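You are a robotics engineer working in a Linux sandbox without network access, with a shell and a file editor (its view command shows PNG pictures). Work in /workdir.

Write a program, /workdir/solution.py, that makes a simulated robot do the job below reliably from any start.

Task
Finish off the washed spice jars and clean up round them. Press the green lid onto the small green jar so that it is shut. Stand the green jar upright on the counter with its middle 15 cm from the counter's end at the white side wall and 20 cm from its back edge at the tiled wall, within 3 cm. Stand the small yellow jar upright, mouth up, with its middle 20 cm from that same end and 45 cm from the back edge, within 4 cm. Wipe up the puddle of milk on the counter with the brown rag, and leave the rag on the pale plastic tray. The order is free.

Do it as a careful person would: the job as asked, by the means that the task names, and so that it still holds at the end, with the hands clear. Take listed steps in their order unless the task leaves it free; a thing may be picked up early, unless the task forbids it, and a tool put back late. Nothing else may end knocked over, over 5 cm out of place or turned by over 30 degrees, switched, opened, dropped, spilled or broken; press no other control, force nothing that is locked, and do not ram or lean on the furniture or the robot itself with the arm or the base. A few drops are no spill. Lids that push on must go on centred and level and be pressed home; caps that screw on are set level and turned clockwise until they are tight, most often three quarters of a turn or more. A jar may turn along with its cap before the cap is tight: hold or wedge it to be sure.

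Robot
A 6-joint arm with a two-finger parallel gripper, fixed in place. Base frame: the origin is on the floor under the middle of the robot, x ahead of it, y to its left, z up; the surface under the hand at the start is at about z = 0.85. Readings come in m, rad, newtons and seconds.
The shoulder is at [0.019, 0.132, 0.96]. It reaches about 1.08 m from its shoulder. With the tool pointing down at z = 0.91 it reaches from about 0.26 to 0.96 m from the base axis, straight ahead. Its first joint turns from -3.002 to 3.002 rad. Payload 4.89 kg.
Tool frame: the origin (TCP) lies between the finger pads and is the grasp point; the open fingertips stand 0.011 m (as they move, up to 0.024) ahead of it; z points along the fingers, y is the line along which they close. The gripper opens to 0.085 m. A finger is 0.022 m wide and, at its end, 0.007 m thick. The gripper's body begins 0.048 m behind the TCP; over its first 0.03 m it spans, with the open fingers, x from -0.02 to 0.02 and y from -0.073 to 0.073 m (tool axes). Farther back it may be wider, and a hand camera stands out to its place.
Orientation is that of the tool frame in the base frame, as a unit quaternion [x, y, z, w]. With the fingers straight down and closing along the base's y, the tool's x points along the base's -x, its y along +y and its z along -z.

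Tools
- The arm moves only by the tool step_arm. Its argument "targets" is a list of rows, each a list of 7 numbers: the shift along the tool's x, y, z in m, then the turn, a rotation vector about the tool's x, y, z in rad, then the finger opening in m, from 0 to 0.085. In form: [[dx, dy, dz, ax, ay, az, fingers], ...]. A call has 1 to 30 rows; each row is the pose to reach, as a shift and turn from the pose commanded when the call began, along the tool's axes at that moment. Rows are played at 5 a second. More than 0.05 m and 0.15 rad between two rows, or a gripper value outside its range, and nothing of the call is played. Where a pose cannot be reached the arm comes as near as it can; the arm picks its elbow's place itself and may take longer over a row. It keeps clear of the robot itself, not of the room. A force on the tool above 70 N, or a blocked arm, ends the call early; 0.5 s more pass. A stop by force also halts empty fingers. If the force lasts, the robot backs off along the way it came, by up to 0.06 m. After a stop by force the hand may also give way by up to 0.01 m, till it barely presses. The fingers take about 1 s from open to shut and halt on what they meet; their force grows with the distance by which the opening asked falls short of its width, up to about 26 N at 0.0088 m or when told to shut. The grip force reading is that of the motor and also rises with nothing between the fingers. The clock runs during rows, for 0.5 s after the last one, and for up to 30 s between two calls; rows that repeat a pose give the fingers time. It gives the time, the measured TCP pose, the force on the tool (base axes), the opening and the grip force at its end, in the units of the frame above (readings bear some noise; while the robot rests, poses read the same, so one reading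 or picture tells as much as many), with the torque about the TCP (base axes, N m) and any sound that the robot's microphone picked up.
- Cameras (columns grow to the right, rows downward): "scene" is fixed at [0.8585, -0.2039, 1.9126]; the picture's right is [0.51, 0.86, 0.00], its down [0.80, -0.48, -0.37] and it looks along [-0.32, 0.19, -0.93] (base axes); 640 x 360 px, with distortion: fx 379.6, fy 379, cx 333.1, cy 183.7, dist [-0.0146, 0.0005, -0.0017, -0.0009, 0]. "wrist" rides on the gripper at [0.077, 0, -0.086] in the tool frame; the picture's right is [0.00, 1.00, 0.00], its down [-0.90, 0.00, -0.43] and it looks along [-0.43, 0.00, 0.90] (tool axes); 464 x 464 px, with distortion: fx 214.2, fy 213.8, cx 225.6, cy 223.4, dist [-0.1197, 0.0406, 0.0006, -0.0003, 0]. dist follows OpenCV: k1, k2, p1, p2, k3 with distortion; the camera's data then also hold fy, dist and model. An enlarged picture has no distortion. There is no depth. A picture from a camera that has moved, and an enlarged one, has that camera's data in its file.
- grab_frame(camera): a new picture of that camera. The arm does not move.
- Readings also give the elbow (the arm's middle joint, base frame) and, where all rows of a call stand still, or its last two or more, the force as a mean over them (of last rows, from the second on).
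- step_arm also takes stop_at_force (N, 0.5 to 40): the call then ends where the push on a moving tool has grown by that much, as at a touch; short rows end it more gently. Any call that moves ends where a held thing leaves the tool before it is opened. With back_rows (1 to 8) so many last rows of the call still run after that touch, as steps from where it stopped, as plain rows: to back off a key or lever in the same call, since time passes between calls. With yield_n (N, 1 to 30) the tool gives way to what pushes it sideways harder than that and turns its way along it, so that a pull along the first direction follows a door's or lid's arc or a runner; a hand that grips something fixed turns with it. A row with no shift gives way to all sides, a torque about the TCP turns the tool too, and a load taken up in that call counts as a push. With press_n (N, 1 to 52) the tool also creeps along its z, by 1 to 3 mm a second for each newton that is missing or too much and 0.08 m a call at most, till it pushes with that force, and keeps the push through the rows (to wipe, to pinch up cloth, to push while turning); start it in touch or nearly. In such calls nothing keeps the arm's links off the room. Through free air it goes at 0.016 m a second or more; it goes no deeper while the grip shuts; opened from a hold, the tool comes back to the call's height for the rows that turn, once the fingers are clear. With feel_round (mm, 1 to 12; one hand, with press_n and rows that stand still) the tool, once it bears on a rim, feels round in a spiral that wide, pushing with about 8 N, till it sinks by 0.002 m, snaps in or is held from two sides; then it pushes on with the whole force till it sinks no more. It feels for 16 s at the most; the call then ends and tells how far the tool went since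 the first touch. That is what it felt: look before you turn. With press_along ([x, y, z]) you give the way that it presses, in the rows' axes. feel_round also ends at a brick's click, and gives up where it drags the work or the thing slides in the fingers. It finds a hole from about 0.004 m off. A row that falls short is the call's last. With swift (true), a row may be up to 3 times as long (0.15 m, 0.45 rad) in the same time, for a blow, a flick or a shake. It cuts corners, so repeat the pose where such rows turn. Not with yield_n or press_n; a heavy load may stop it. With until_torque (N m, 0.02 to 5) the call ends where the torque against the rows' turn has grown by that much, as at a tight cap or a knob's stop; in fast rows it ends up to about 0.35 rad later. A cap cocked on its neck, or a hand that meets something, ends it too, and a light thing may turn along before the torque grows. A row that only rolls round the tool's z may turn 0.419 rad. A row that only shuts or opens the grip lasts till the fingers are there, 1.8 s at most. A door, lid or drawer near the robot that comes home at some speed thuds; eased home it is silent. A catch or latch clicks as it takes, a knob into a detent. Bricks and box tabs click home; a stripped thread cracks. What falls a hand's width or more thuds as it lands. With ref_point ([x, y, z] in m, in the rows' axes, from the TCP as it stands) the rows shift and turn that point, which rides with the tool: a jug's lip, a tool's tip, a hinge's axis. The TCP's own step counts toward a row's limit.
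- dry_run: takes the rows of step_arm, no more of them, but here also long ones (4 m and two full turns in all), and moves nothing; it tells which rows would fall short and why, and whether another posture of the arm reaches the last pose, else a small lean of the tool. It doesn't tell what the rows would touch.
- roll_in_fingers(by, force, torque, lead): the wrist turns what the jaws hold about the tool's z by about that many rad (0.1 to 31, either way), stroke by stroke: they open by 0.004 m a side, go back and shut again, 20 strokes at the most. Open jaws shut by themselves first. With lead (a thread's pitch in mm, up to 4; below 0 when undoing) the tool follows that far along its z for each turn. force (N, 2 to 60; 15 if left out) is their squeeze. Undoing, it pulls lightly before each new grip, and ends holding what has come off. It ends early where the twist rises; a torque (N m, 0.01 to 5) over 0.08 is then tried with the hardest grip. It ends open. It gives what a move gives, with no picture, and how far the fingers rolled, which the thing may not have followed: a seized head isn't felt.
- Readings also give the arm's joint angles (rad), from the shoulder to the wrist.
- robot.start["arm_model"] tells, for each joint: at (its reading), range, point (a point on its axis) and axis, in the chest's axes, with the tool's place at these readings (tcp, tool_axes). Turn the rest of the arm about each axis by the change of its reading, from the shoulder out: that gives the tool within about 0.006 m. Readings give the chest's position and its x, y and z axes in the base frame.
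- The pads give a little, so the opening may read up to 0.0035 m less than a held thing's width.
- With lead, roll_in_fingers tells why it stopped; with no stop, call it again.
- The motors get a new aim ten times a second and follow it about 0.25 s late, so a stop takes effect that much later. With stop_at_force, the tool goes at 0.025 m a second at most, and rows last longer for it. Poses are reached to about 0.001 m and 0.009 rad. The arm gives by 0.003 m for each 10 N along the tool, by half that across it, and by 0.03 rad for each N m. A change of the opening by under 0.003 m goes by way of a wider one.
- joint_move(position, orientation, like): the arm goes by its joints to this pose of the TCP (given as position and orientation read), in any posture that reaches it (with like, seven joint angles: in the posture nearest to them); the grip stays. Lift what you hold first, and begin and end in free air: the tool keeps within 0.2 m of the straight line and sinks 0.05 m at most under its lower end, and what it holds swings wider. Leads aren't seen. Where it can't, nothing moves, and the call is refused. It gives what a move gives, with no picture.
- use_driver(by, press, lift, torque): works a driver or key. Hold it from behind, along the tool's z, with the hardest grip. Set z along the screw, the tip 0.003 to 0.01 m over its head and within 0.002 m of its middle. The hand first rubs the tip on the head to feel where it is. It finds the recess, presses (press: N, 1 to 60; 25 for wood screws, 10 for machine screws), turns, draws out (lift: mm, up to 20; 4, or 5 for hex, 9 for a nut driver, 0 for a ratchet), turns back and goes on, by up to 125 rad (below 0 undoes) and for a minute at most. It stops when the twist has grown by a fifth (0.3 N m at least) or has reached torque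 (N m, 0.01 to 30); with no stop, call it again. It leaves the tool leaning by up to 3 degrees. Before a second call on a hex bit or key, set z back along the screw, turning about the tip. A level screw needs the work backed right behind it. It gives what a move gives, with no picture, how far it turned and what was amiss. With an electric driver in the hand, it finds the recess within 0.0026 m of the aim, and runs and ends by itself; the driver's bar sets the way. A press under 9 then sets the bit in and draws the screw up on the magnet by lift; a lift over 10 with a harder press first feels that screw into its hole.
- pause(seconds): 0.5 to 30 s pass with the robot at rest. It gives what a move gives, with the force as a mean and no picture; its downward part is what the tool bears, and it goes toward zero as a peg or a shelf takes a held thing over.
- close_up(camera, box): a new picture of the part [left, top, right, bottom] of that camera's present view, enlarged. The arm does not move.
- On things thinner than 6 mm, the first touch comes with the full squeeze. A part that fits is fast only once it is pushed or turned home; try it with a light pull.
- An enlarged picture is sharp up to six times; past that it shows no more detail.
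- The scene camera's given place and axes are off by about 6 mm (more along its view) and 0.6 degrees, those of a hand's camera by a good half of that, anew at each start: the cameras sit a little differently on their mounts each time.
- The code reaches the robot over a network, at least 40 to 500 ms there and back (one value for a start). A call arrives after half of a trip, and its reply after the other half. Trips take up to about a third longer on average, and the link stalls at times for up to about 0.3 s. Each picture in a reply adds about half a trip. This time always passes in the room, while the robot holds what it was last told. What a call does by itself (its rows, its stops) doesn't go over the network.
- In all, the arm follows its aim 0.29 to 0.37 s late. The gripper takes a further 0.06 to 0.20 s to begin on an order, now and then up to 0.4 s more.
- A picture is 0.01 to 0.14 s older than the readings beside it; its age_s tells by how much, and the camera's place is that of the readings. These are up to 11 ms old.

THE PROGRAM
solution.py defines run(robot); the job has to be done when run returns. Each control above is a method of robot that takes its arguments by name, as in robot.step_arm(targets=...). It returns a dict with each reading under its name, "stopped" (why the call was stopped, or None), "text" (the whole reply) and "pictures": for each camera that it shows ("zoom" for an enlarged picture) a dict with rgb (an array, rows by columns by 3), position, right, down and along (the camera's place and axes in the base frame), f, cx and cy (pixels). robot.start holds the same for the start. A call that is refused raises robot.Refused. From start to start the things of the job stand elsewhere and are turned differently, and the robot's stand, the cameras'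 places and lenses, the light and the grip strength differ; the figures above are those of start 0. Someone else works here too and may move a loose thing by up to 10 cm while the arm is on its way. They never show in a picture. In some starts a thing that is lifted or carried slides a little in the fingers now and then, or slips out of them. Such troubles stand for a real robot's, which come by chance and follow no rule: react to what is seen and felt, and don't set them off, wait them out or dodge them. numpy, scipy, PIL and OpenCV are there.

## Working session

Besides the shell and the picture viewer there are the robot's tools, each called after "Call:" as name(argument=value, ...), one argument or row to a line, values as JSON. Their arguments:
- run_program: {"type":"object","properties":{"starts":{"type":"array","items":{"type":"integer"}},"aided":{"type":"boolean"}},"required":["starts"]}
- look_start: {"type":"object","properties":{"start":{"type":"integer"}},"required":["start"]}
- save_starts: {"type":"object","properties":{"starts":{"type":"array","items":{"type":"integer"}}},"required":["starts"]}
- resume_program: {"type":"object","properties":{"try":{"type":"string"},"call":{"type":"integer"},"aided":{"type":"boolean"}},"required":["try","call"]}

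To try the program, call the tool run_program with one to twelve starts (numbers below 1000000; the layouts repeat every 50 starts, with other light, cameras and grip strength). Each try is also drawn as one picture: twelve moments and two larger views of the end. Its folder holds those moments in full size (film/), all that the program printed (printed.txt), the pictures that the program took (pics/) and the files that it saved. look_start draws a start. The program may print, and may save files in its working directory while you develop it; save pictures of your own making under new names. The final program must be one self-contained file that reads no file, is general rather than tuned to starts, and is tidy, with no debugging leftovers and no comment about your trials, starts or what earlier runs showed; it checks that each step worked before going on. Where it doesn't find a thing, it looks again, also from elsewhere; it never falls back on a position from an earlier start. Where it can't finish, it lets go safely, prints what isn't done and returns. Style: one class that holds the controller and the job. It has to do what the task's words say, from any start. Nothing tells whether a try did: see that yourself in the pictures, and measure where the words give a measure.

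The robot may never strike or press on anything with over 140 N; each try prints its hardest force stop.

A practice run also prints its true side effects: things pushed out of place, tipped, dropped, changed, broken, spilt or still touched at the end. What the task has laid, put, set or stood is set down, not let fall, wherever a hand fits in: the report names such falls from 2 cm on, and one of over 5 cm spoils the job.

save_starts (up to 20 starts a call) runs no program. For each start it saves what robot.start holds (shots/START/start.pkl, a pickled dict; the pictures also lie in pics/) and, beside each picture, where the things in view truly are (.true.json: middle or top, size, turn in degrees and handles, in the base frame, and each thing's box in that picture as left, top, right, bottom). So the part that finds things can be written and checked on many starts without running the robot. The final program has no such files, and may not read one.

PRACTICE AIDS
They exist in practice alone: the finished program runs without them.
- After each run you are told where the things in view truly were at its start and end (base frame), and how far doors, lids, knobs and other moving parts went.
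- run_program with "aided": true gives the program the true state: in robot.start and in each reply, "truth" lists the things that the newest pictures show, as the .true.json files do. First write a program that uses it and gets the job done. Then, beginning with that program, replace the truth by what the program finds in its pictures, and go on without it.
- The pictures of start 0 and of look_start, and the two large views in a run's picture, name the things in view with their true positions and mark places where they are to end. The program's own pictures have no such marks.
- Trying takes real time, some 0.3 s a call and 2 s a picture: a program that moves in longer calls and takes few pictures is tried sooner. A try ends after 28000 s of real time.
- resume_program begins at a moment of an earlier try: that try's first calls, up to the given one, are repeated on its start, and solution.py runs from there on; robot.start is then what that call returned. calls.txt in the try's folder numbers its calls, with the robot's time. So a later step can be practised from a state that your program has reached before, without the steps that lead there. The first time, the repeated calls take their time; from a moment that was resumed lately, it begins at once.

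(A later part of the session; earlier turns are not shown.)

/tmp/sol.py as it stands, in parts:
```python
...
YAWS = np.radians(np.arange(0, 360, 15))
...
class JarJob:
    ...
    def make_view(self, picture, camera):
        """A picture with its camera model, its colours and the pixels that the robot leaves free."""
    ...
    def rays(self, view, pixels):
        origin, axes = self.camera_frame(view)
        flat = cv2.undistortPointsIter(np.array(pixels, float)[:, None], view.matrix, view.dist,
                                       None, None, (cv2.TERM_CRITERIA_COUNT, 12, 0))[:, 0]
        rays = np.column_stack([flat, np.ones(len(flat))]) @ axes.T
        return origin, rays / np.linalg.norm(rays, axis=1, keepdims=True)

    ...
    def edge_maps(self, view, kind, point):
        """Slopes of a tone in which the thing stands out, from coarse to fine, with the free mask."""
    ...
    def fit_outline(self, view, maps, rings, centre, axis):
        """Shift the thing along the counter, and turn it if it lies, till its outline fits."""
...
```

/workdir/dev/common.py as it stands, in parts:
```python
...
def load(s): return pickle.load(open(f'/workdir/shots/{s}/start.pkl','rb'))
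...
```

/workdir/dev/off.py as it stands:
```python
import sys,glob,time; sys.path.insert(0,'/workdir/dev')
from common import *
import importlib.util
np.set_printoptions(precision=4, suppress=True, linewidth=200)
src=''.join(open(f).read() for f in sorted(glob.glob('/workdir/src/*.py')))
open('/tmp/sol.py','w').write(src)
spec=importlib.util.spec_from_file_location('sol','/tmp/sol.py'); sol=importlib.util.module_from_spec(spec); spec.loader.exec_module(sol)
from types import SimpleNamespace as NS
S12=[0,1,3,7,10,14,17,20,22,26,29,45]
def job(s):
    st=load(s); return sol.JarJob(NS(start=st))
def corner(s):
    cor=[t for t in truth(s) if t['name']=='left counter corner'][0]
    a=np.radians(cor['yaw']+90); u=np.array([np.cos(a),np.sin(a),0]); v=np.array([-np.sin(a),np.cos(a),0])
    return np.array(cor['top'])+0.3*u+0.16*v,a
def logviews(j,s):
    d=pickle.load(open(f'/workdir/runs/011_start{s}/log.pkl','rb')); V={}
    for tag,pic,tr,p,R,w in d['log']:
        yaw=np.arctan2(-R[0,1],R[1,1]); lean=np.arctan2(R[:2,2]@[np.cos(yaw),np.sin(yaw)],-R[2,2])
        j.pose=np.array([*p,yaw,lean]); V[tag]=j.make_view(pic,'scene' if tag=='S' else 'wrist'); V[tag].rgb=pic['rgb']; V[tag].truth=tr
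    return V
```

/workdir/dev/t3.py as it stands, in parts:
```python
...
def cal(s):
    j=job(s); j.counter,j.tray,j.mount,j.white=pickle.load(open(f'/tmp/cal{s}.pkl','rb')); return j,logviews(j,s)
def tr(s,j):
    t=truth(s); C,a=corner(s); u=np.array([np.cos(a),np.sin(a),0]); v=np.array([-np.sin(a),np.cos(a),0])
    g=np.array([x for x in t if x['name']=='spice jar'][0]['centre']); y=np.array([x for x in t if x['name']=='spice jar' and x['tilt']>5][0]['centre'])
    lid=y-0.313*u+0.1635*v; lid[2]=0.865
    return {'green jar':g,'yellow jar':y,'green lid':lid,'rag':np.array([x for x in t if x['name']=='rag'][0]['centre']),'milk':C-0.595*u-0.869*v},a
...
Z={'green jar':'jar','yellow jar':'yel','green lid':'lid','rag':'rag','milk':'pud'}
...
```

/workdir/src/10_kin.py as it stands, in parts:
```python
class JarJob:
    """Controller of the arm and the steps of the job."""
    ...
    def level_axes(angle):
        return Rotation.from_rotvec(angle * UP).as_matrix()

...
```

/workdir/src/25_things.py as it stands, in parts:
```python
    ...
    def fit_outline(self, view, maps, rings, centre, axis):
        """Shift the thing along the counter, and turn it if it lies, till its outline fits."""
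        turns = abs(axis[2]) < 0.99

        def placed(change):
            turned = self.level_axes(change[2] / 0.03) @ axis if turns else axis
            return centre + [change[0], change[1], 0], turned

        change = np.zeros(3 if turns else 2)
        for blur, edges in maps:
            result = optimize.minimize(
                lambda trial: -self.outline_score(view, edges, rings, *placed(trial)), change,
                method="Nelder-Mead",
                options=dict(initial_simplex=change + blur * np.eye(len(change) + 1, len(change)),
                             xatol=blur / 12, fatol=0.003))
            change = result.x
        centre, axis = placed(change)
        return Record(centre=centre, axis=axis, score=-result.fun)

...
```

```bash
cd /workdir; grep -n "" runs/012_start5/log.txt | sed -n 18,85p | cut -c1-260
```

```text
18:  #21 grab_frame pic 5
19:> survey
20:   things ['<kind=green jar centre=[0.53  0.188 0.881] axis=[0. 0. 1.] top=0.913>', '<kind=yellow jar centre=[ 0.814 -0.18   0.884] axis=[0. 0. 1.] top=0.916>', '<kind=green lid centre=[ 0.51  -0.02   0.865] axis=[0. 0. 1.] top=0.880>', '<kind=rag centre=[ 
21:> locate green jar
22:  #23 t44 n17  p[0.5647, 0.1534, 1.0011] F[-0.8, -0.9, -0.1] w0.0851  
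23:  #24 t45 n2  p[0.566, 0.1522, 1.0022] F[0.4, -0.3, 0.2] w0.0851  
24:  #25 t47 n2  p[0.5658, 0.1532, 1.0035] F[0.7, -0.3, -1.0] w0.0851  
25:  #26 grab_frame pic 6
26:  #27 close_up pic 7
27:> fit_thing
28:< fit_thing [<kind=green jar centre=[0.5323 0.1833 0.881 ] axis=[0. 0. 1.] top=0.913>,0.567] | truth spice jar err [ 2.3 -0.7 -1. ] tilt 0 cpu 0.8
29:< locate <kind=green jar centre=[0.5323 0.1833 0.881 ] axis=[0. 0. 1.] top=0.913> | truth spice jar err [ 2.3 -0.7 -1. ] tilt 0 cpu 1.1
30:> locate green lid
31:  #29 t52 n7  p[0.5427, -0.0567, 0.9812] F[-1.2, 0.0, -0.5] w0.0851  
32:  #30 t54 n2  p[0.546, -0.0551, 0.9794] F[0.8, -0.2, 0.1] w0.0851  
33:  #31 t55 n2  p[0.5459, -0.0551, 0.9794] F[-0.7, -1.1, 0.4] w0.0851  
34:  #32 grab_frame pic 8
35:  #33 close_up pic 9
36:> fit_thing
37:< fit_thing [<kind=green lid centre=[ 0.5097 -0.0195  0.865 ] axis=[0. 0. 1.] top=0.880>,0.812] | truth jar lid err [1.7 0.5 0. ] tilt 0 cpu 0.0
38:< locate <kind=green lid centre=[ 0.5097 -0.0195  0.865 ] axis=[0. 0. 1.] top=0.880> | truth jar lid err [1.7 0.5 0. ] tilt 0 cpu 0.3
39:> plan_shift <kind=green lid centre=[ 0.5097 -0.0195  0.865 ] axis=[0. 0. 1.] top=0.880> <kind=green lid centre=[0.5323 0.1833 0.941 ] axis=[0. 0. 1.] top=0.956>
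40:< plan_shift <way=[[ 0.5097 -0.0195  0.9625 -0.7854  0.    ],[ 0.521   0.0819  0.963  -0.7854  0.    ],[ 0.521   0.0819  0.963  -0.7854  0.    ],[ 0.5323  0.1833  0.9635 -0.7854  0.    ],[ 0.5323  0.1833  0.9635 -0.7854  0.    ]] goal=<kind=green lid centre
41:> pick <kind=green lid>
42:  #35 t60 n2  p[0.5459, -0.0551, 0.9793] F[-0.5, -0.8, 0.2] w0.0504  ['mean force: [-0.13, 0.07, 0.04]']
43:  #37 t62 n3  p[0.5108, -0.0199, 0.9581] F[-0.3, 0.3, 0.6] w0.0504  
44:  #38 t63 n2  p[0.5097, -0.0195, 0.9572] F[-0.1, -0.9, 0.7] w0.0504  
45:> still_there <kind=green lid centre=[ 0.5097 -0.0195  0.865 ] axis=[0. 0. 1.] top=0.880>
46:  #39 grab_frame pic 10
47:< still_there True  cpu 0.1
48:  #40 t68 n15 {'stop_at_force': 3} p[0.5089, -0.0186, 0.8882] F[0.7, 0.5, 0.4] w0.0504  
49:  #41 t70 n2  p[0.5097, -0.0184, 0.8868] F[0.4, 0.7, 0.3] w0.0504  
50:  #42 t71 n2  p[0.51, -0.0194, 0.8877] F[-0.6, 0.7, -0.2] w0.0504  
51:  #43 t73 n2  p[0.51, -0.0193, 0.8878] F[-0.1, 0.7, 0.5] w0.0148  ['mean force: [-0.15, -0.1, 0.22]']
52:> locate green jar [0.070,0,0.090]
53:  #45 t77 n13  p[0.5816, 0.1334, 0.9715] F[0.9, -0.3, -0.4] w0.0148  
54:  #46 grab_frame pic 11
55:  #47 close_up pic 12
56:> fit_thing
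57:< fit_thing [<kind=green jar centre=[0.5249 0.1849 0.8776] axis=[0.1536 0.9874 0.037 ] top=0.907>,0.354] | truth spice jar err [-5.1  0.9 -4.4] tilt 0 cpu 0.7
58:  #49 t82 n3  p[0.5741, 0.135, 0.9719] F[0.0, 0.0, 0.2] w0.0148  
59:  #50 grab_frame pic 13
60:  #51 close_up pic 14
61:> fit_thing
62:< fit_thing [<kind=green jar centre=[0.5318 0.1826 0.881 ] axis=[0. 0. 1.] top=0.913>,0.357] | truth spice jar err [ 1.8 -1.4 -1. ] tilt 0 cpu 0.7
63:  #53 t90 n17  p[0.6816, -0.0253, 1.2087] F[0.3, 0.5, 0.5] w0.0148  
64:  #54 t91 n2  p[0.6819, -0.024, 1.2101] F[-0.6, 0.0, -0.7] w0.0148  
65:  #55 grab_frame pic 15
66:  #57 t96 n13  p[0.5227, 0.0666, 1.1304] F[0.3, 0.0, -0.2] w0.0148  
67:  #58 t98 n2  p[0.5227, 0.0665, 1.1303] F[-0.8, -0.1, 0.5] w0.0148  
68:  #59 t99 n2  p[0.5218, 0.0664, 1.1304] F[0.1, 0.8, -0.5] w0.0148  
69:  #60 grab_frame pic 16
70:  #62 t105 n26  p[0.5656, -0.1458, 1.151] F[0.1, 0.0, -0.7] w0.0001 stopped in row 16: the held thing left the tool; the commanded pose is now the measured one ['heard: thud', 'stopped in row 16: the held thing left the tool; the commanded pose is now the m
71:< locate RAISED RuntimeError('the green lid slipped out of the fingers')
72:> put_away
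73:  #63 t107 n2  p[0.5652, -0.1448, 1.151] F[-0.2, -0.9, 1.0] w0.0850  ['mean force: [-0.13, 0.16, -0.05]']
74:  #64 t109 n1  p[0.5653, -0.1447, 1.151] F[0.6, -0.6, -0.8] w0.0850  
75:> locate green jar
76:  #66 t112 n11  p[0.5812, 0.1843, 1.0047] F[-1.1, 0.7, 0.5] w0.0850  
77:  #67 t114 n2  p[0.5819, 0.1811, 1.0014] F[-0.5, -0.7, 0.2] w0.0850  
78:  #68 t116 n2  p[0.5813, 0.1832, 1.0014] F[0.3, -0.4, -1.8] w0.0850  
79:  #69 grab_frame pic 17
80:  #70 close_up pic 18
81:> fit_thing
82:< fit_thing [<kind=green jar centre=[0.5316 0.1847 0.881 ] axis=[0. 0. 1.] top=0.913>,0.525] | truth spice jar err [ 1.6  0.7 -1. ] tilt 0 cpu 0.9
83:< locate <kind=green jar centre=[0.5316 0.1847 0.881 ] axis=[0. 0. 1.] top=0.913> | truth spice jar err [ 1.6  0.7 -1. ] tilt 0 cpu 1.3
84:> locate green lid
85:  #72 t122 n9  p[0.681, -0.0244, 1.2098] F[0.8, 0.5, -0.1] w0.0850  
```

```bash
cd /workdir/dev; cat > pv.py <<'E'
import sys,pickle,numpy as np,cv2
run=sys.argv[1]; d=pickle.load(open(f'/workdir/runs/{run}/log.pkl','rb')); cols=int(sys.argv[2]); size=int(sys.argv[3]); ims=[]
for k in sys.argv[4:]:
    dd=d
    if ':' in k: r,k=k.split(':'); dd=pickle.load(open(f'/workdir/runs/{r}/log.pkl','rb'))
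    im=dd['views'][int(k)-1]['pic']['rgb'][...,::-1]; s=size/max(im.shape[:2]); im=cv2.resize(im,None,fx=s,fy=s,interpolation=cv2.INTER_AREA if s<1 else cv2.INTER_CUBIC)
    c=np.zeros((size,size,3),np.uint8); c[:im.shape[0],:im.shape[1]]=im[:size,:size]; cv2.putText(c,k,(4,16),0,0.55,(0,0,255),2); ims.append(c)
while len(ims)%cols: ims.append(0*ims[0])
cv2.imwrite('/workdir/view/m.png',np.vstack([np.hstack(ims[i:i+cols]) for i in range(0,len(ims),cols)]))
E
python3 pv.py 012_start0 4 330 6 7 11 12 012_start5:6 012_start5:7 012_start5:11 012_start5:12 012_start5:19 012_start5:22 012_start5:23 012_start5:24
```

```text
(no output)
```

View /workdir/view/m.png

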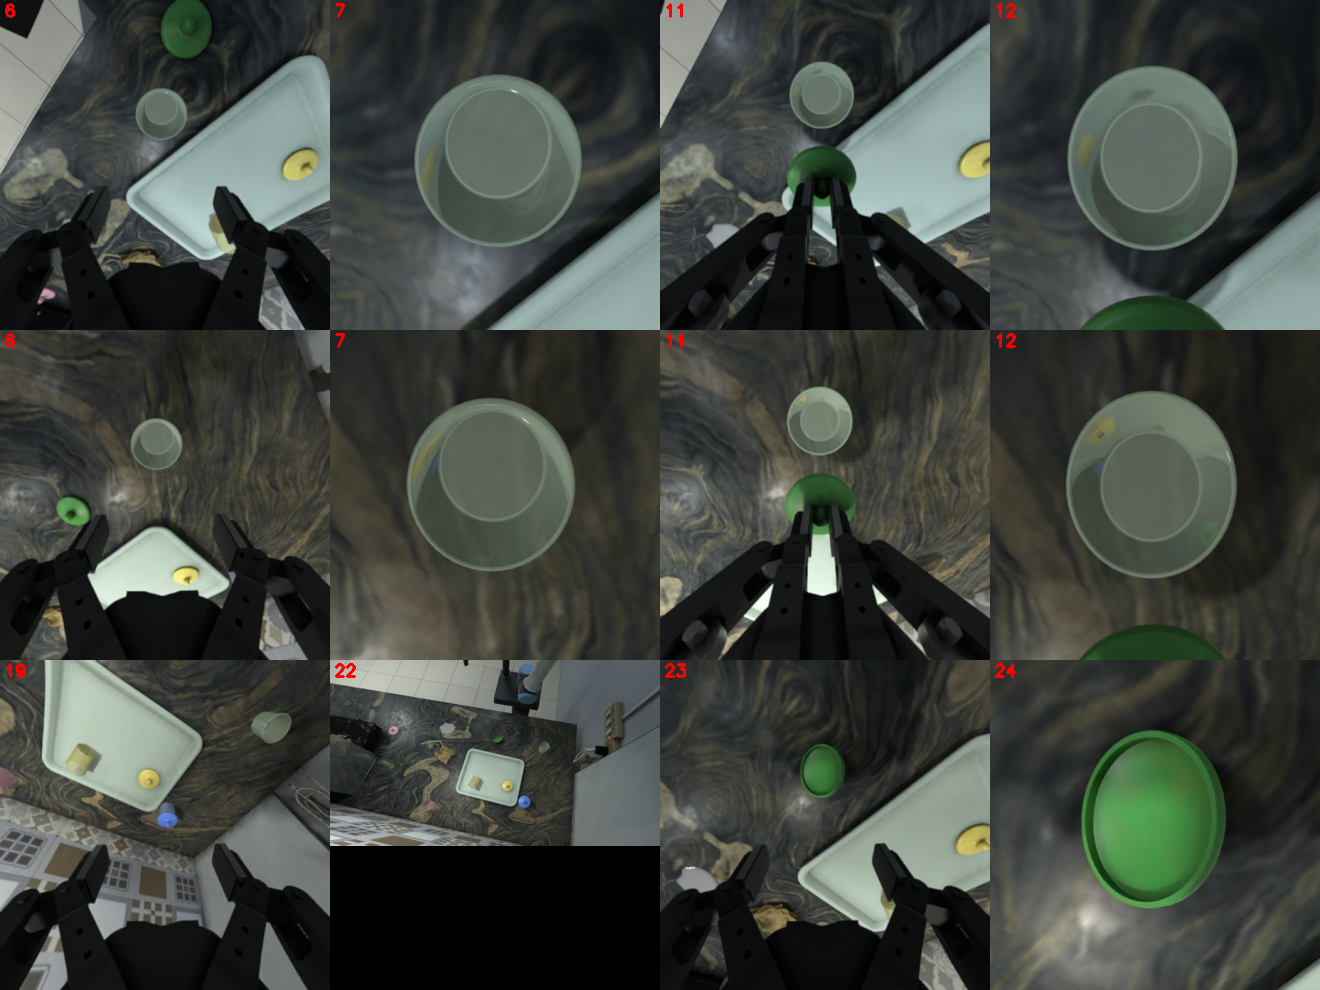

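```bash
cd /workdir; awk '/locate yellow/{f=1} f' runs/012_start0/log.txt | grep -v " n2  p\|grab_frame\|close_up\|> fit" | cut -c1-230 | head -120
```

```text
> locate yellow jar
  #732 t1000 n11  p[0.7326, -0.2131, 1.003] F[-0.2, 0.1, -0.3] w0.0852  
< fit_thing [<kind=yellow jar centre=[ 0.7061 -0.1826  0.8806] axis=[ 0.9626 -0.2683  0.037 ] top=0.910>,0.793] | truth spice jar err [1.1 0.4 1.6] tilt 88 cpu 1.2
< locate <kind=yellow jar centre=[ 0.7061 -0.1826  0.8806] axis=[ 0.9626 -0.2683  0.037 ] top=0.910> | truth spice jar err [1.1 0.4 1.6] tilt 88 cpu 1.4
> shift <kind=yellow jar centre=[ 0.7061 -0.1826  0.8806] axis=[ 0.9626 -0.2683  0.037 ] top=0.910> [<kind=yellow jar centre=[0.652 0.196 0.881] axis=[0. 0. 1.] top=0.913>,<kind=yellow jar centre=[0.6645 0.196  0.881 ] axis=[0. 0.
> plan_shift <kind=yellow jar centre=[ 0.7061 -0.1826  0.8806] axis=[ 0.9626 -0.2683  0.037 ] top=0.910> <kind=yellow jar centre=[ 0.7061 -0.1826  0.8806] axis=[0.9993 0.     0.037 ] top=0.910>
< plan_shift <way=[[ 0.712  -0.1843  0.9049 -0.2718 -0.0503],[ 0.7121 -0.1835  0.9049 -0.1359 -0.0503],[ 0.7121 -0.1835  0.9049 -0.1359 -0.0503],[ 0.7122 -0.1826  0.9049  0.     -0.0503],[ 0.7122 -0.1826  0.8849  0.     -0.0503]] 
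> pick <kind=yellow jar>
  #739 t1007 n7  p[0.7146, -0.1844, 0.9546] F[-0.2, 0.1, -0.3] w0.0852  
> still_there <kind=yellow jar centre=[ 0.7061 -0.1826  0.8806] axis=[ 0.9626 -0.2683  0.037 ] top=0.910>
< still_there True  cpu 0.1
  #743 t1014 n16 {'stop_at_force': 3} p[0.7126, -0.1831, 0.8846] F[0.4, 0.8, -0.5] w0.0852  
> set_down [[ 0.712  -0.1843  0.9049 -0.2718 -0.0503],[ 0.7121 -0.1835  0.9049 -0.1359 -0.0503],[ 0.7121 -0.1835  0.9049 -0.1359 -0.0503],[ 0.7122 -0.1826  0.9049  0.     -0.0503],[ 0.7122 -0.1826  0.8849  0.     -0.0503]] <kind=y
  #747 t1020 n6  p[0.7124, -0.1839, 0.904] F[0.7, -0.3, 0.2] w0.0547  
  #750 t1025 n19 {'stop_at_force': 3} p[0.7134, -0.1819, 0.8858] F[0.4, 0.2, -0.2] w0.0547 stopped in row 12: the force on the tool changed by as much as was asked; the commanded pose now lies on the row's line, as far along as th
  #752 t1029 n6  p[0.7161, -0.1844, 0.9561] F[-0.4, -0.6, 1.2] w0.0852  
> locate yellow jar
  #754 t1030 n3  p[0.7548, -0.1834, 1.0001] F[0.4, 0.1, -1.2] w0.0852  
< fit_thing [<kind=yellow jar centre=[ 0.7061 -0.1834  0.8806] axis=[0.9991 0.021  0.037 ] top=0.910>,0.785] | truth spice jar err [0.1 1.6 0.6] tilt 88 cpu 0.8
< locate <kind=yellow jar centre=[ 0.7061 -0.1834  0.8806] axis=[0.9991 0.021  0.037 ] top=0.910> | truth spice jar err [0.1 1.6 0.6] tilt 88 cpu 1.1
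> shift <kind=yellow jar centre=[ 0.7061 -0.1834  0.8806] axis=[0.9991 0.021  0.037 ] top=0.910> [<kind=yellow jar centre=[0.652 0.196 0.881] axis=[0. 0. 1.] top=0.913>,<kind=yellow jar centre=[0.6645 0.196  0.881 ] axis=[0. 0. 1.
> plan_shift <kind=yellow jar centre=[ 0.7061 -0.1834  0.8806] axis=[0.9991 0.021  0.037 ] top=0.910> <kind=yellow jar centre=[0.652 0.196 0.881] axis=[0. 0. 1.] top=0.913>
< plan_shift <way=[[ 0.7146 -0.1832  0.959   0.021  -0.6611],[0.6818 0.0064 0.959  0.0105 0.1058],[0.6818 0.0064 0.959  0.0105 0.1058],[ 0.6489  0.196   0.959  -0.      0.8727],[ 0.6489  0.196   0.8896 -0.      0.8727]] goal=<kind
> pick <kind=yellow jar>
  #761 t1037 n9  p[0.7378, -0.182, 0.9499] F[-0.2, -0.1, -0.4] w0.0852  
> still_there <kind=yellow jar centre=[ 0.7061 -0.1834  0.8806] axis=[0.9991 0.021  0.037 ] top=0.910>
< still_there True  cpu 0.1
  #764 t1042 n16 {'stop_at_force': 3} p[0.7162, -0.1831, 0.8833] F[0.9, -0.2, -0.1] w0.0852  
> set_down [[ 0.7146 -0.1832  0.959   0.021  -0.6611],[0.6818 0.0064 0.959  0.0105 0.1058],[0.6818 0.0064 0.959  0.0105 0.1058],[ 0.6489  0.196   0.959  -0.      0.8727],[ 0.6489  0.196   0.8896 -0.      0.8727]] <kind=yellow jar 
  #767 t1052 n25  p[0.6482, 0.1952, 0.9597] F[0.2, -0.1, 0.8] w0.0552  
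  #769 t1054 n3  p[0.6475, 0.1967, 0.9167] F[0.0, -0.5, -0.2] w0.0552  
  #770 t1058 n23 {'stop_at_force': 3} p[0.6489, 0.1965, 0.8917] F[-0.7, 0.2, 0.8] w0.0552 stopped in row 16: the force on the tool changed by as much as was asked; the commanded pose now lies on the row's line, as far along as the
  #772 t1061 n6  p[0.6202, 0.1983, 0.9557] F[0.4, -0.6, -0.1] w0.0848  
> locate yellow jar
  #774 t1064 n11  p[0.6992, 0.1932, 1.0034] F[0.5, 0.2, -0.6] w0.0848  
< fit_thing [<kind=yellow jar centre=[0.6546 0.1971 0.881 ] axis=[0. 0. 1.] top=0.913>,0.461] | truth spice jar err [ 1.6  1.1 -1. ] tilt 0 cpu 1.5
  #780 t1070 n3  p[0.705, 0.1976, 1.0023] F[-0.6, 1.1, 0.0] w0.0848  
< fit_thing [<kind=yellow jar centre=[0.6546 0.1968 0.881 ] axis=[0. 0. 1.] top=0.913>,0.505] | truth spice jar err [ 1.6  0.8 -1. ] tilt 0 cpu 0.8
< locate <kind=yellow jar centre=[0.6546 0.1968 0.881 ] axis=[0. 0. 1.] top=0.913> | truth spice jar err [ 1.6  0.8 -1. ] tilt 0 cpu 2.8
> pick_rag
> locate rag
  #784 t1076 n17  p[0.7337, -0.4088, 0.9796] F[-1.8, -0.1, -0.3] w0.0848  
< locate <kind=rag centre=[ 0.682 -0.42   0.86 ] axis=[0. 0. 1.] top=0.872> | truth rag err [3. 3. 4.] tilt None cpu 0.2
  #790 t1081 n3  p[0.6837, -0.4204, 0.9545] F[0.2, -0.9, -0.6] w0.0701  
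> still_there <kind=rag centre=[ 0.682 -0.42   0.86 ] axis=[0. 0. 1.] top=0.872>
< still_there True  cpu 0.2
  #794 t1085 n3  p[0.6818, -0.4204, 0.9121] F[0.9, 0.2, -0.6] w0.0701  
  #795 t1091 n26 {'stop_at_force': 4} p[0.6826, -0.4198, 0.8706] F[0.3, 0.2, 2.2] w0.0701 stopped in row 24: the force on the tool changed by as much as was asked; the commanded pose now lies on the row's line, as far along as the
  #796 t1095 n8 {'press_n': 6} p[0.6825, -0.4202, 0.8782] F[1.0, 0.5, 6.0] w0.0075  ['mean force: [0.1, -0.23, 6.3]']
  #797 t1097 n6  p[0.6825, -0.4199, 0.9349] F[0.2, 0.6, 0.0] w0.0075  
> wipe arr(407, 3)
  #799 t1100 n13  p[0.4896, -0.5465, 0.9329] F[-0.4, 0.5, 0.4] w0.0075  
  #803 t1108 n26 {'stop_at_force': 3} p[0.4886, -0.5497, 0.8802] F[0.8, 0.1, 0.8] w0.0075 stopped in row 20: the force on the tool changed by as much as was asked; the commanded pose now lies on the row's line, as far along as the
  #804 t1114 n24 {'press_n': 6} p[0.4886, -0.3735, 0.8785] F[-0.4, -2.7, 5.9] w0.0075  
  #805 t1115 n5 {'press_n': 6} p[0.5146, -0.3706, 0.8786] F[-1.8, -1.1, 5.1] w0.0075  
  #806 t1121 n24 {'press_n': 6} p[0.516, -0.5463, 0.8781] F[-0.5, 2.3, 6.0] w0.0075  
  #807 t1123 n8 {'press_n': 6} p[0.4629, -0.5491, 0.8783] F[2.5, 0.4, 6.7] w0.0075  
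  #808 t1129 n24 {'press_n': 6} p[0.4614, -0.3731, 0.8787] F[0.5, -1.4, 4.8] w0.0075  
  #809 t1132 n12 {'press_n': 6} p[0.5417, -0.3713, 0.8786] F[-1.7, -0.2, 4.9] w0.0075  
  #810 t1137 n24 {'press_n': 6} p[0.5428, -0.547, 0.8783] F[0.4, 2.5, 5.9] w0.0075  
  #811 t1139 n6  p[0.5419, -0.5477, 0.9366] F[0.1, 0.2, -0.1] w0.0075  
> milk_left [ 0.5022 -0.4584  0.85  ]
  #813 t1142 n11  p[0.648, -0.4567, 1.0183] F[-1.0, -0.3, 0.6] w0.0075  
  #817 t1146 n7  p[0.562, -0.4587, 1.0647] F[0.0, 0.5, -0.4] w0.0075  
< milk_left []  cpu 0.6
> lay_rag_on_tray
  #821 t1152 n21  p[0.6489, -0.1047, 0.9454] F[0.2, 0.3, -0.5] w0.0075  
> set_down [[ 0.649  -0.1021  0.9452 -0.004   0.004 ],[ 0.649  -0.1021  0.8852 -0.004   0.004 ]] <kind=rag centre=[ 0.6501 -0.1021  0.863 ] axis=[0. 0. 1.] top=0.875>
  #824 t1156 n1  p[0.6491, -0.1021, 0.9453] F[0.5, -0.7, 0.2] w0.0075  ['mean force: [0.08, 0.01, -0.2]']
  #825 t1157 n3  p[0.6503, -0.1027, 0.9134] F[-0.3, -0.3, -0.2] w0.0075  
  #826 t1161 n23 {'stop_at_force': 3} p[0.6494, -0.1007, 0.8854] F[0.6, -0.3, 1.5] w0.0075 stopped in row 17: the force on the tool changed by as much as was asked; the commanded pose now lies on the row's line, as far along as th
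  #828 t1165 n6  p[0.6486, -0.1011, 0.9548] F[-1.1, -0.1, -0.9] w0.0702  
> locate rag
  #830 t1166 n3  p[0.6993, -0.1025, 0.9813] F[0.5, -0.2, -0.2] w0.0702  
< locate <kind=rag centre=[ 0.642 -0.104  0.863] axis=[0. 0. 1.] top=0.875> | truth rag err [-3. -3. -4.] tilt None cpu 0.3
  #835 t1172 n11  p[0.4517, -0.1213, 1.2219] F[1.0, 0.4, -0.2] w0.0702  
```

```bash
cd /workdir; awk '/locate yellow/{f=1} f' runs/012_start5/log.txt | grep  "^<" | cut -c1-230 | head -50
```

```text
< fit_thing [<kind=yellow jar centre=[ 0.8225 -0.1829  0.8806] axis=[ 0.9623 -0.2693  0.037 ] top=0.910>,0.791] | truth spice jar err [1.5 0.1 1.6] tilt 88 cpu 0.6
< locate <kind=yellow jar centre=[ 0.8225 -0.1829  0.8806] axis=[ 0.9623 -0.2693  0.037 ] top=0.910> | truth spice jar err [1.5 0.1 1.6] tilt 88 cpu 0.9
< plan_shift <way=[[ 0.8285 -0.1846  0.9049 -0.2728 -0.0503],[ 0.8239 -0.181   0.9049  0.9108 -0.0503],[ 0.8239 -0.181   0.9049  0.9108 -0.0503],[ 0.8194 -0.1775  0.9049  2.0944 -0.0503],[ 0.8194 -0.1775  0.8849  2.0944 -0.0503]] 
< still_there True  cpu 0.1
< fit_thing [<kind=yellow jar centre=[ 0.8232 -0.1843  0.8806] axis=[-0.5176  0.8548  0.037 ] top=0.910>,0.786] | truth spice jar err [-0.8 -0.3  1.6] tilt 88 cpu 1.2
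< locate <kind=yellow jar centre=[ 0.8232 -0.1843  0.8806] axis=[-0.5176  0.8548  0.037 ] top=0.910> | truth spice jar err [-0.8 -0.3  1.6] tilt 88 cpu 1.5
< plan_shift <way=[[ 0.8185 -0.1764  0.9583  2.1153 -0.9229],[ 0.7358  0.0088  0.9583  2.1048 -0.156 ],[ 0.7358  0.0088  0.9583  2.1048 -0.156 ],[0.6531 0.194  0.9583 2.0944 0.6109],[0.6531 0.194  0.8903 2.0944 0.6109]] goal=<kind
< still_there True  cpu 0.1
< fit_thing [<kind=yellow jar centre=[0.6481 0.2004 0.882 ] axis=[-0. -0. -1.] top=0.913>,0.452] | truth spice jar err [-3.9  2.4  0. ] tilt 0 cpu 0.9
< fit_thing [<kind=yellow jar centre=[0.6558 0.2021 0.8776] axis=[ 0.5286 -0.848   0.037 ] top=0.907>,0.396] | truth spice jar err [ 3.8  4.1 -4.4] tilt 0 cpu 1.4
< fit_thing [<kind=yellow jar centre=[0.6536 0.1977 0.881 ] axis=[0. 0. 1.] top=0.913>,0.459] | truth spice jar err [ 1.6 -0.3 -1. ] tilt 0 cpu 0.8
< fit_thing [<kind=yellow jar centre=[0.6537 0.1937 0.882 ] axis=[-0. -0. -1.] top=0.913>,0.452] | truth spice jar err [ 1.7 -4.3  0. ] tilt 0 cpu 1.0
< fit_thing [<kind=yellow jar centre=[0.6537 0.1977 0.881 ] axis=[0. 0. 1.] top=0.913>,0.441] | truth spice jar err [ 1.7 -0.3 -1. ] tilt 0 cpu 0.8
< fit_thing [<kind=yellow jar centre=[0.6539 0.1979 0.881 ] axis=[0. 0. 1.] top=0.913>,0.445] | truth spice jar err [ 1.9 -0.1 -1. ] tilt 0 cpu 0.8
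< locate RAISED RuntimeError('the yellow jar was not found')
< fit_thing [<kind=yellow jar centre=[0.6537 0.1938 0.882 ] axis=[-0. -0. -1.] top=0.913>,0.444] | truth spice jar err [ 1.7 -4.2  0. ] tilt 0 cpu 1.0
< fit_thing [<kind=yellow jar centre=[0.6537 0.1937 0.882 ] axis=[-0. -0. -1.] top=0.913>,0.466] | truth spice jar err [ 1.7 -4.3  0. ] tilt 0 cpu 0.8
< fit_thing [<kind=yellow jar centre=[0.6538 0.1979 0.881 ] axis=[0. 0. 1.] top=0.913>,0.470] | truth spice jar err [ 1.8 -0.1 -1. ] tilt 0 cpu 0.7
< fit_thing [<kind=yellow jar centre=[0.6539 0.1976 0.881 ] axis=[0. 0. 1.] top=0.913>,0.365] | truth spice jar err [ 1.9 -0.4 -1. ] tilt 0 cpu 0.8
< fit_thing [<kind=yellow jar centre=[0.6538 0.1977 0.881 ] axis=[0. 0. 1.] top=0.913>,0.497] | truth spice jar err [ 1.8 -0.3 -1. ] tilt 0 cpu 0.7
< fit_thing [<kind=yellow jar centre=[0.6538 0.1978 0.881 ] axis=[0. 0. 1.] top=0.913>,0.464] | truth spice jar err [ 1.8 -0.2 -1. ] tilt 0 cpu 0.7
< locate RAISED RuntimeError('the yellow jar was not found')
< fit_thing [<kind=yellow jar centre=[0.6536 0.1938 0.882 ] axis=[-0. -0. -1.] top=0.913>,0.443] | truth spice jar err [ 1.6 -4.2  0. ] tilt 0 cpu 0.7
< fit_thing [<kind=yellow jar centre=[0.6538 0.1976 0.881 ] axis=[0. 0. 1.] top=0.913>,0.362] | truth spice jar err [ 1.8 -0.4 -1. ] tilt 0 cpu 0.6
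< fit_thing [<kind=yellow jar centre=[0.6538 0.1976 0.881 ] axis=[0. 0. 1.] top=0.913>,0.491] | truth spice jar err [ 1.8 -0.4 -1. ] tilt 0 cpu 0.8
< fit_thing [<kind=yellow jar centre=[0.6539 0.1977 0.881 ] axis=[0. 0. 1.] top=0.913>,0.404] | truth spice jar err [ 1.9 -0.3 -1. ] tilt 0 cpu 0.7
< fit_thing [<kind=yellow jar centre=[0.6537 0.1979 0.881 ] axis=[0. 0. 1.] top=0.913>,0.518] | truth spice jar err [ 1.7 -0.1 -1. ] tilt 0 cpu 0.9
< locate <kind=yellow jar centre=[0.6537 0.1979 0.881 ] axis=[0. 0. 1.] top=0.913> | truth spice jar err [ 1.7 -0.1 -1. ] tilt 0 cpu 7.6
< locate <kind=rag centre=[ 0.682 -0.42   0.86 ] axis=[0. 0. 1.] top=0.872> | truth rag err [3. 3. 4.] tilt None cpu 0.2
< still_there True  cpu 0.1
< milk_left arr(566, 3)  cpu 0.3
< milk_left []  cpu 3.1
< locate <kind=rag centre=[ 0.762 -0.108  0.863] axis=[0. 0. 1.] top=0.875> | truth rag err [-2. -1. -2.] tilt None cpu 0.2
```

```bash
cd /workdir/dev; cat > rl.py <<'E'
from off import *
def runjob(run):
    d=pickle.load(open(f'/workdir/runs/{run}/log.pkl','rb'))
    j=sol.JarJob(NS(start=d['start'])); j.counter,j.tray,j.mount,j.white=d['counter'],d['tray'],d['mount'],d['white']
    def view(k):
        e=d['views'][k-1]; j.pose=e['pose']; j.reading=dict(grip_width=e['width'])
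        v=j.make_view(e['pic'],e['kw']['camera']); v.rgb=e['pic']['rgb']; v.truth=e['truth']; v.zoom=e['name']=='close_up'; return v
    return j,view,d
E
cat > f1.py <<'E'
from rl import *
for run in ('012_start0','012_start5'):
    j,view,d=runjob(run); n=0; print(run,j.mount['wrist'])
    for k,e in enumerate(d['views'],1):
        if e['name']!='close_up' or (14<k<len(d['views'])-22): continue
        v=view(k); o,r=j.rays(v,[np.array(v.size)/2])
        T=[t for t in v.truth if t['name']=='spice jar' and np.linalg.norm(np.cross(np.array(t['centre'])-o,r[0]))<0.025 and t['tilt']<5]
        if not T: continue
        c=np.array(T[0]['centre']); kind='yellow jar' if abs(c[0]-.652)<.01 else 'green jar'
        maps=j.edge_maps(v,kind,c); out=[]
        for rr in (0.0272,0.0278,0.0284,0.0290,0.0296,0.0302,.0308):
            out.append(j.fit_outline(v,maps,((-0.032,0.0258),(0.031,rr)),c,sol.UP).score)
        print(k,kind,np.round(out,2),round(o[2]-.882,3))
E
python3 f1.py
```

```text
012_start0 [-0.0011 -0.0007 -0.0011  0.0003  0.0042 -0.0023]
7 green jar [0.21 0.31 0.68 0.83 0.8  0.53 0.35] 0.207
12 green jar [0.26 0.3  0.7  0.86 0.84 0.6  0.35] 0.177
14 green jar [0.24 0.3  0.7  0.86 0.83 0.54 0.39] 0.177
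180 green jar [0.26 0.3  0.72 0.86 0.84 0.58 0.33] 0.175
182 green jar [0.24 0.3  0.73 0.87 0.84 0.55 0.39] 0.177
190 yellow jar [0.34 0.38 0.7  0.86 0.86 0.7  0.36] 0.206
192 yellow jar [0.36 0.39 0.72 0.86 0.86 0.69 0.36] 0.208
012_start5 [ 0.0002  0.0005  0.0001 -0.0043  0.006   0.0072]
7 green jar [0.3  0.38 0.7  0.84 0.82 0.57 0.42] 0.207
12 green jar [0.27 0.29 0.7  0.86 0.82 0.53 0.35] 0.175
14 green jar [0.23 0.32 0.7  0.86 0.83 0.55 0.34] 0.176
202 yellow jar [0.49 0.36 0.68 0.85 0.85 0.66 0.4 ] 0.206
208 yellow jar [0.38 0.3  0.69 0.85 0.85 0.65 0.4 ] 0.205
210 yellow jar [0.38 0.37 0.68 0.85 0.85 0.67 0.41] 0.206
216 yellow jar [0.38 0.31 0.7  0.86 0.85 0.64 0.42] 0.206
```

```bash
cd /workdir/dev; cat > f2.py <<'E'
from t3 import *
from scipy.optimize import minimize
items=[]
for s in S12[:8]:
    j,V=cal(s); T,a=tr(s,j)
    for k,ax in (('green jar',sol.UP),('yellow jar',j.level_axes(a-0.279)@[.9993,0,.037])):
        v=V[Z[k]+'_zoom']; c=T[k].copy(); c[2]=.882 if k[0]=='g' else .8803
        maps=j.edge_maps(v,k,c); f=j.fit_outline(v,maps,((-0.032,0.0258),(0.031,.0293)),c,ax)
        items.append((j,v,maps[-1:],f.centre,f.axis,k))
def sc(r): return np.array([j.fit_outline(v,m,r,c,ax).score for j,v,m,c,ax,k in items])
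print(sc(sol.JAR).round(2))
def rings(p): return ((p[0],p[1]),(p[2],p[3]),(p[4],p[5]))
p0=np.array([-.032,.0258,.028,.029,.032,.029])
r=minimize(lambda p:-sc(rings(p)).mean(),p0,method='Nelder-Mead',options=dict(initial_simplex=p0+0.0008*np.eye(7,6),maxfev=150))
print(r.x.round(4),sc(rings(r.x)).round(2))
E
time python3 f2.py
```

```text
[0.79 0.81 0.8  0.81 0.79 0.82 0.77 0.82 0.77 0.8  0.77 0.81 0.78 0.81 0.79 0.81]
[-0.0295  0.0252  0.0288  0.0256  0.0331  0.0287] [0.86 0.82 0.86 0.82 0.85 0.83 0.85 0.83 0.85 0.81 0.85 0.82 0.84 0.83 0.82 0.82]
real	0m38.656s
user	0m41.155s
sys	0m1.918s
```

```bash
cd /workdir/dev; grep -m3 -A0 "kind=green lid.*truth" ../runs/012_start5/log.txt | cut -c1-200; python3 - <<'E'
from rl import *
j,view,d=runjob('012_start5'); v=view(24); print([t for t in v.truth if t['name']=='jar lid'])
c=np.array([t for t in v.truth if t['name']=='jar lid'][0]['centre']); maps=j.edge_maps(v,'green lid',c)
for pitch in (135,140,143,146,150):
    p=np.radians(pitch); fits=[j.fit_outline(v,maps,sol.LID,c,j.level_axes(a)@[np.sin(p),0,np.cos(p)]) for a in sol.YAWS[::2]]
    fits.sort(key=lambda f:-f.score); print(pitch,[(round(f.score,2),int(np.degrees(np.arctan2(f.axis[1],f.axis[0]))),((f.centre-c)[:2]*1000).round().tolist()) for f in fits[:8]])
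E
```

```text
< fit_thing [<kind=green lid centre=[ 0.5097 -0.0195  0.865 ] axis=[0. 0. 1.] top=0.880>,0.812] | truth jar lid err [1.7 0.5 0. ] tilt 0 cpu 0.0
< locate <kind=green lid centre=[ 0.5097 -0.0195  0.865 ] axis=[0. 0. 1.] top=0.880> | truth jar lid err [1.7 0.5 0. ] tilt 0 cpu 0.3
--
< fit_thing [<kind=green lid centre=[ 0.5268 -0.1068  0.865 ] axis=[0. 0. 1.] top=0.880>,0.432] | truth jar lid err [-3.2 -1.8  2. ] tilt 142 cpu 0.0
[{'name': 'jar lid', 'centre': [0.53, -0.105, 0.863], 'size': [0.064, 0.064, 0.03], 'yaw': -171.0, 'tilt': 142, 'foot_top_z': [0.826, 0.899]}, {'name': 'jar lid', 'centre': [0.804, 0.006, 0.867], 'size': [0.064, 0.064, 0.03], 'yaw': -90.0, 'tilt': 0, 'foot_top_z': [0.853, 0.882]}, {'name': 'jar lid', 'centre': [0.88, 0.111, 0.924], 'size': [0.064, 0.064, 0.03], 'yaw': -90.0, 'tilt': 0, 'foot_top_z': [0.909, 0.938]}]
135 [(np.float64(0.53), 22, [4.0, 1.0]), (np.float64(0.53), 23, [4.0, 1.0]), (np.float64(0.53), 23, [4.0, 1.0]), (np.float64(0.53), 23, [3.0, 1.0]), (np.float64(0.51), -120, [-7.0, -10.0]), (np.float64(0.51), -119, [-7.0, -10.0]), (np.float64(0.51), -119, [-7.0, -10.0]), (np.float64(0.48), -141, [-4.0, -5.0])]
140 [(np.float64(0.81), 28, [2.0, 1.0]), (np.float64(0.81), 28, [2.0, 1.0]), (np.float64(0.81), 28, [2.0, 1.0]), (np.float64(0.81), 28, [2.0, 1.0]), (np.float64(0.81), 28, [2.0, 1.0]), (np.float64(0.81), 28, [2.0, 1.0]), (np.float64(0.63), -124, [-7.0, -7.0]), (np.float64(0.63), -124, [-7.0, -7.0])]
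143 [(np.float64(0.85), 29, [1.0, 1.0]), (np.float64(0.85), 29, [1.0, 1.0]), (np.float64(0.85), 29, [1.0, 1.0]), (np.float64(0.85), 29, [1.0, 1.0]), (np.float64(0.85), 29, [1.0, 1.0]), (np.float64(0.85), 29, [1.0, 1.0]), (np.float64(0.78), -126, [-6.0, -6.0]), (np.float64(0.78), -126, [-6.0, -6.0])]
146 [(np.float64(0.84), -128, [-6.0, -6.0]), (np.float64(0.84), -127, [-6.0, -6.0]), (np.float64(0.84), -127, [-6.0, -6.0]), (np.float64(0.84), -127, [-6.0, -6.0]), (np.float64(0.77), 31, [1.0, 1.0]), (np.float64(0.77), 31, [1.0, 1.0]), (np.float64(0.77), 31, [1.0, 1.0]), (np.float64(0.77), 31, [1.0, 1.0])]
150 [(np.float64(0.73), -129, [-6.0, -5.0]), (np.float64(0.73), -129, [-6.0, -5.0]), (np.float64(0.73), -129, [-6.0, -5.0]), (np.float64(0.73), -129, [-6.0, -5.0]), (np.float64(0.73), -130, [-6.0, -5.0]), (np.float64(0.73), -130, [-6.0, -5.0]), (np.float64(0.56), 36, [1.0, 1.0]), (np.float64(0.56), 36, [1.0, 1.0])]
```

```bash
cd /workdir/dev; for r in 012_start0 012_start5; do awk '/> milk_left/{f=1} /< milk_left/{f=0} f' ../runs/$r/log.txt | grep pic; done; python3 pv.py 012_start0 3 440 195 196 012_start5:221 012_start5:222 012_start5:223 012_start5:224
```

```text
  #815 grab_frame pic 195
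  #819 grab_frame pic 196
  #808 grab_frame pic 219
  #811 grab_frame pic 220
  #830 grab_frame pic 221
  #835 grab_frame pic 222Traceback (most recent call last):
  File "/workdir/dev/pv.py", line 6, in <module>
    im=dd['views'][int(k)-1]['pic']['rgb'][...,::-1]; s=size/max(im.shape[:2]); im=cv2.resize(im,None,fx=s,fy=s,interpolation=cv2.INTER_AREA if s<1 else cv2.INTER_CUBIC)
       ~~~~~~~~~~~^^^^^^^^^^
IndexError: list index out of range
```

```bash
cd /workdir/dev; python3 pv.py 012_start0 3 440 195 012_start5:219 012_start5:221 196 012_start5:220 012_start5:222
```

```text
(no output)
```

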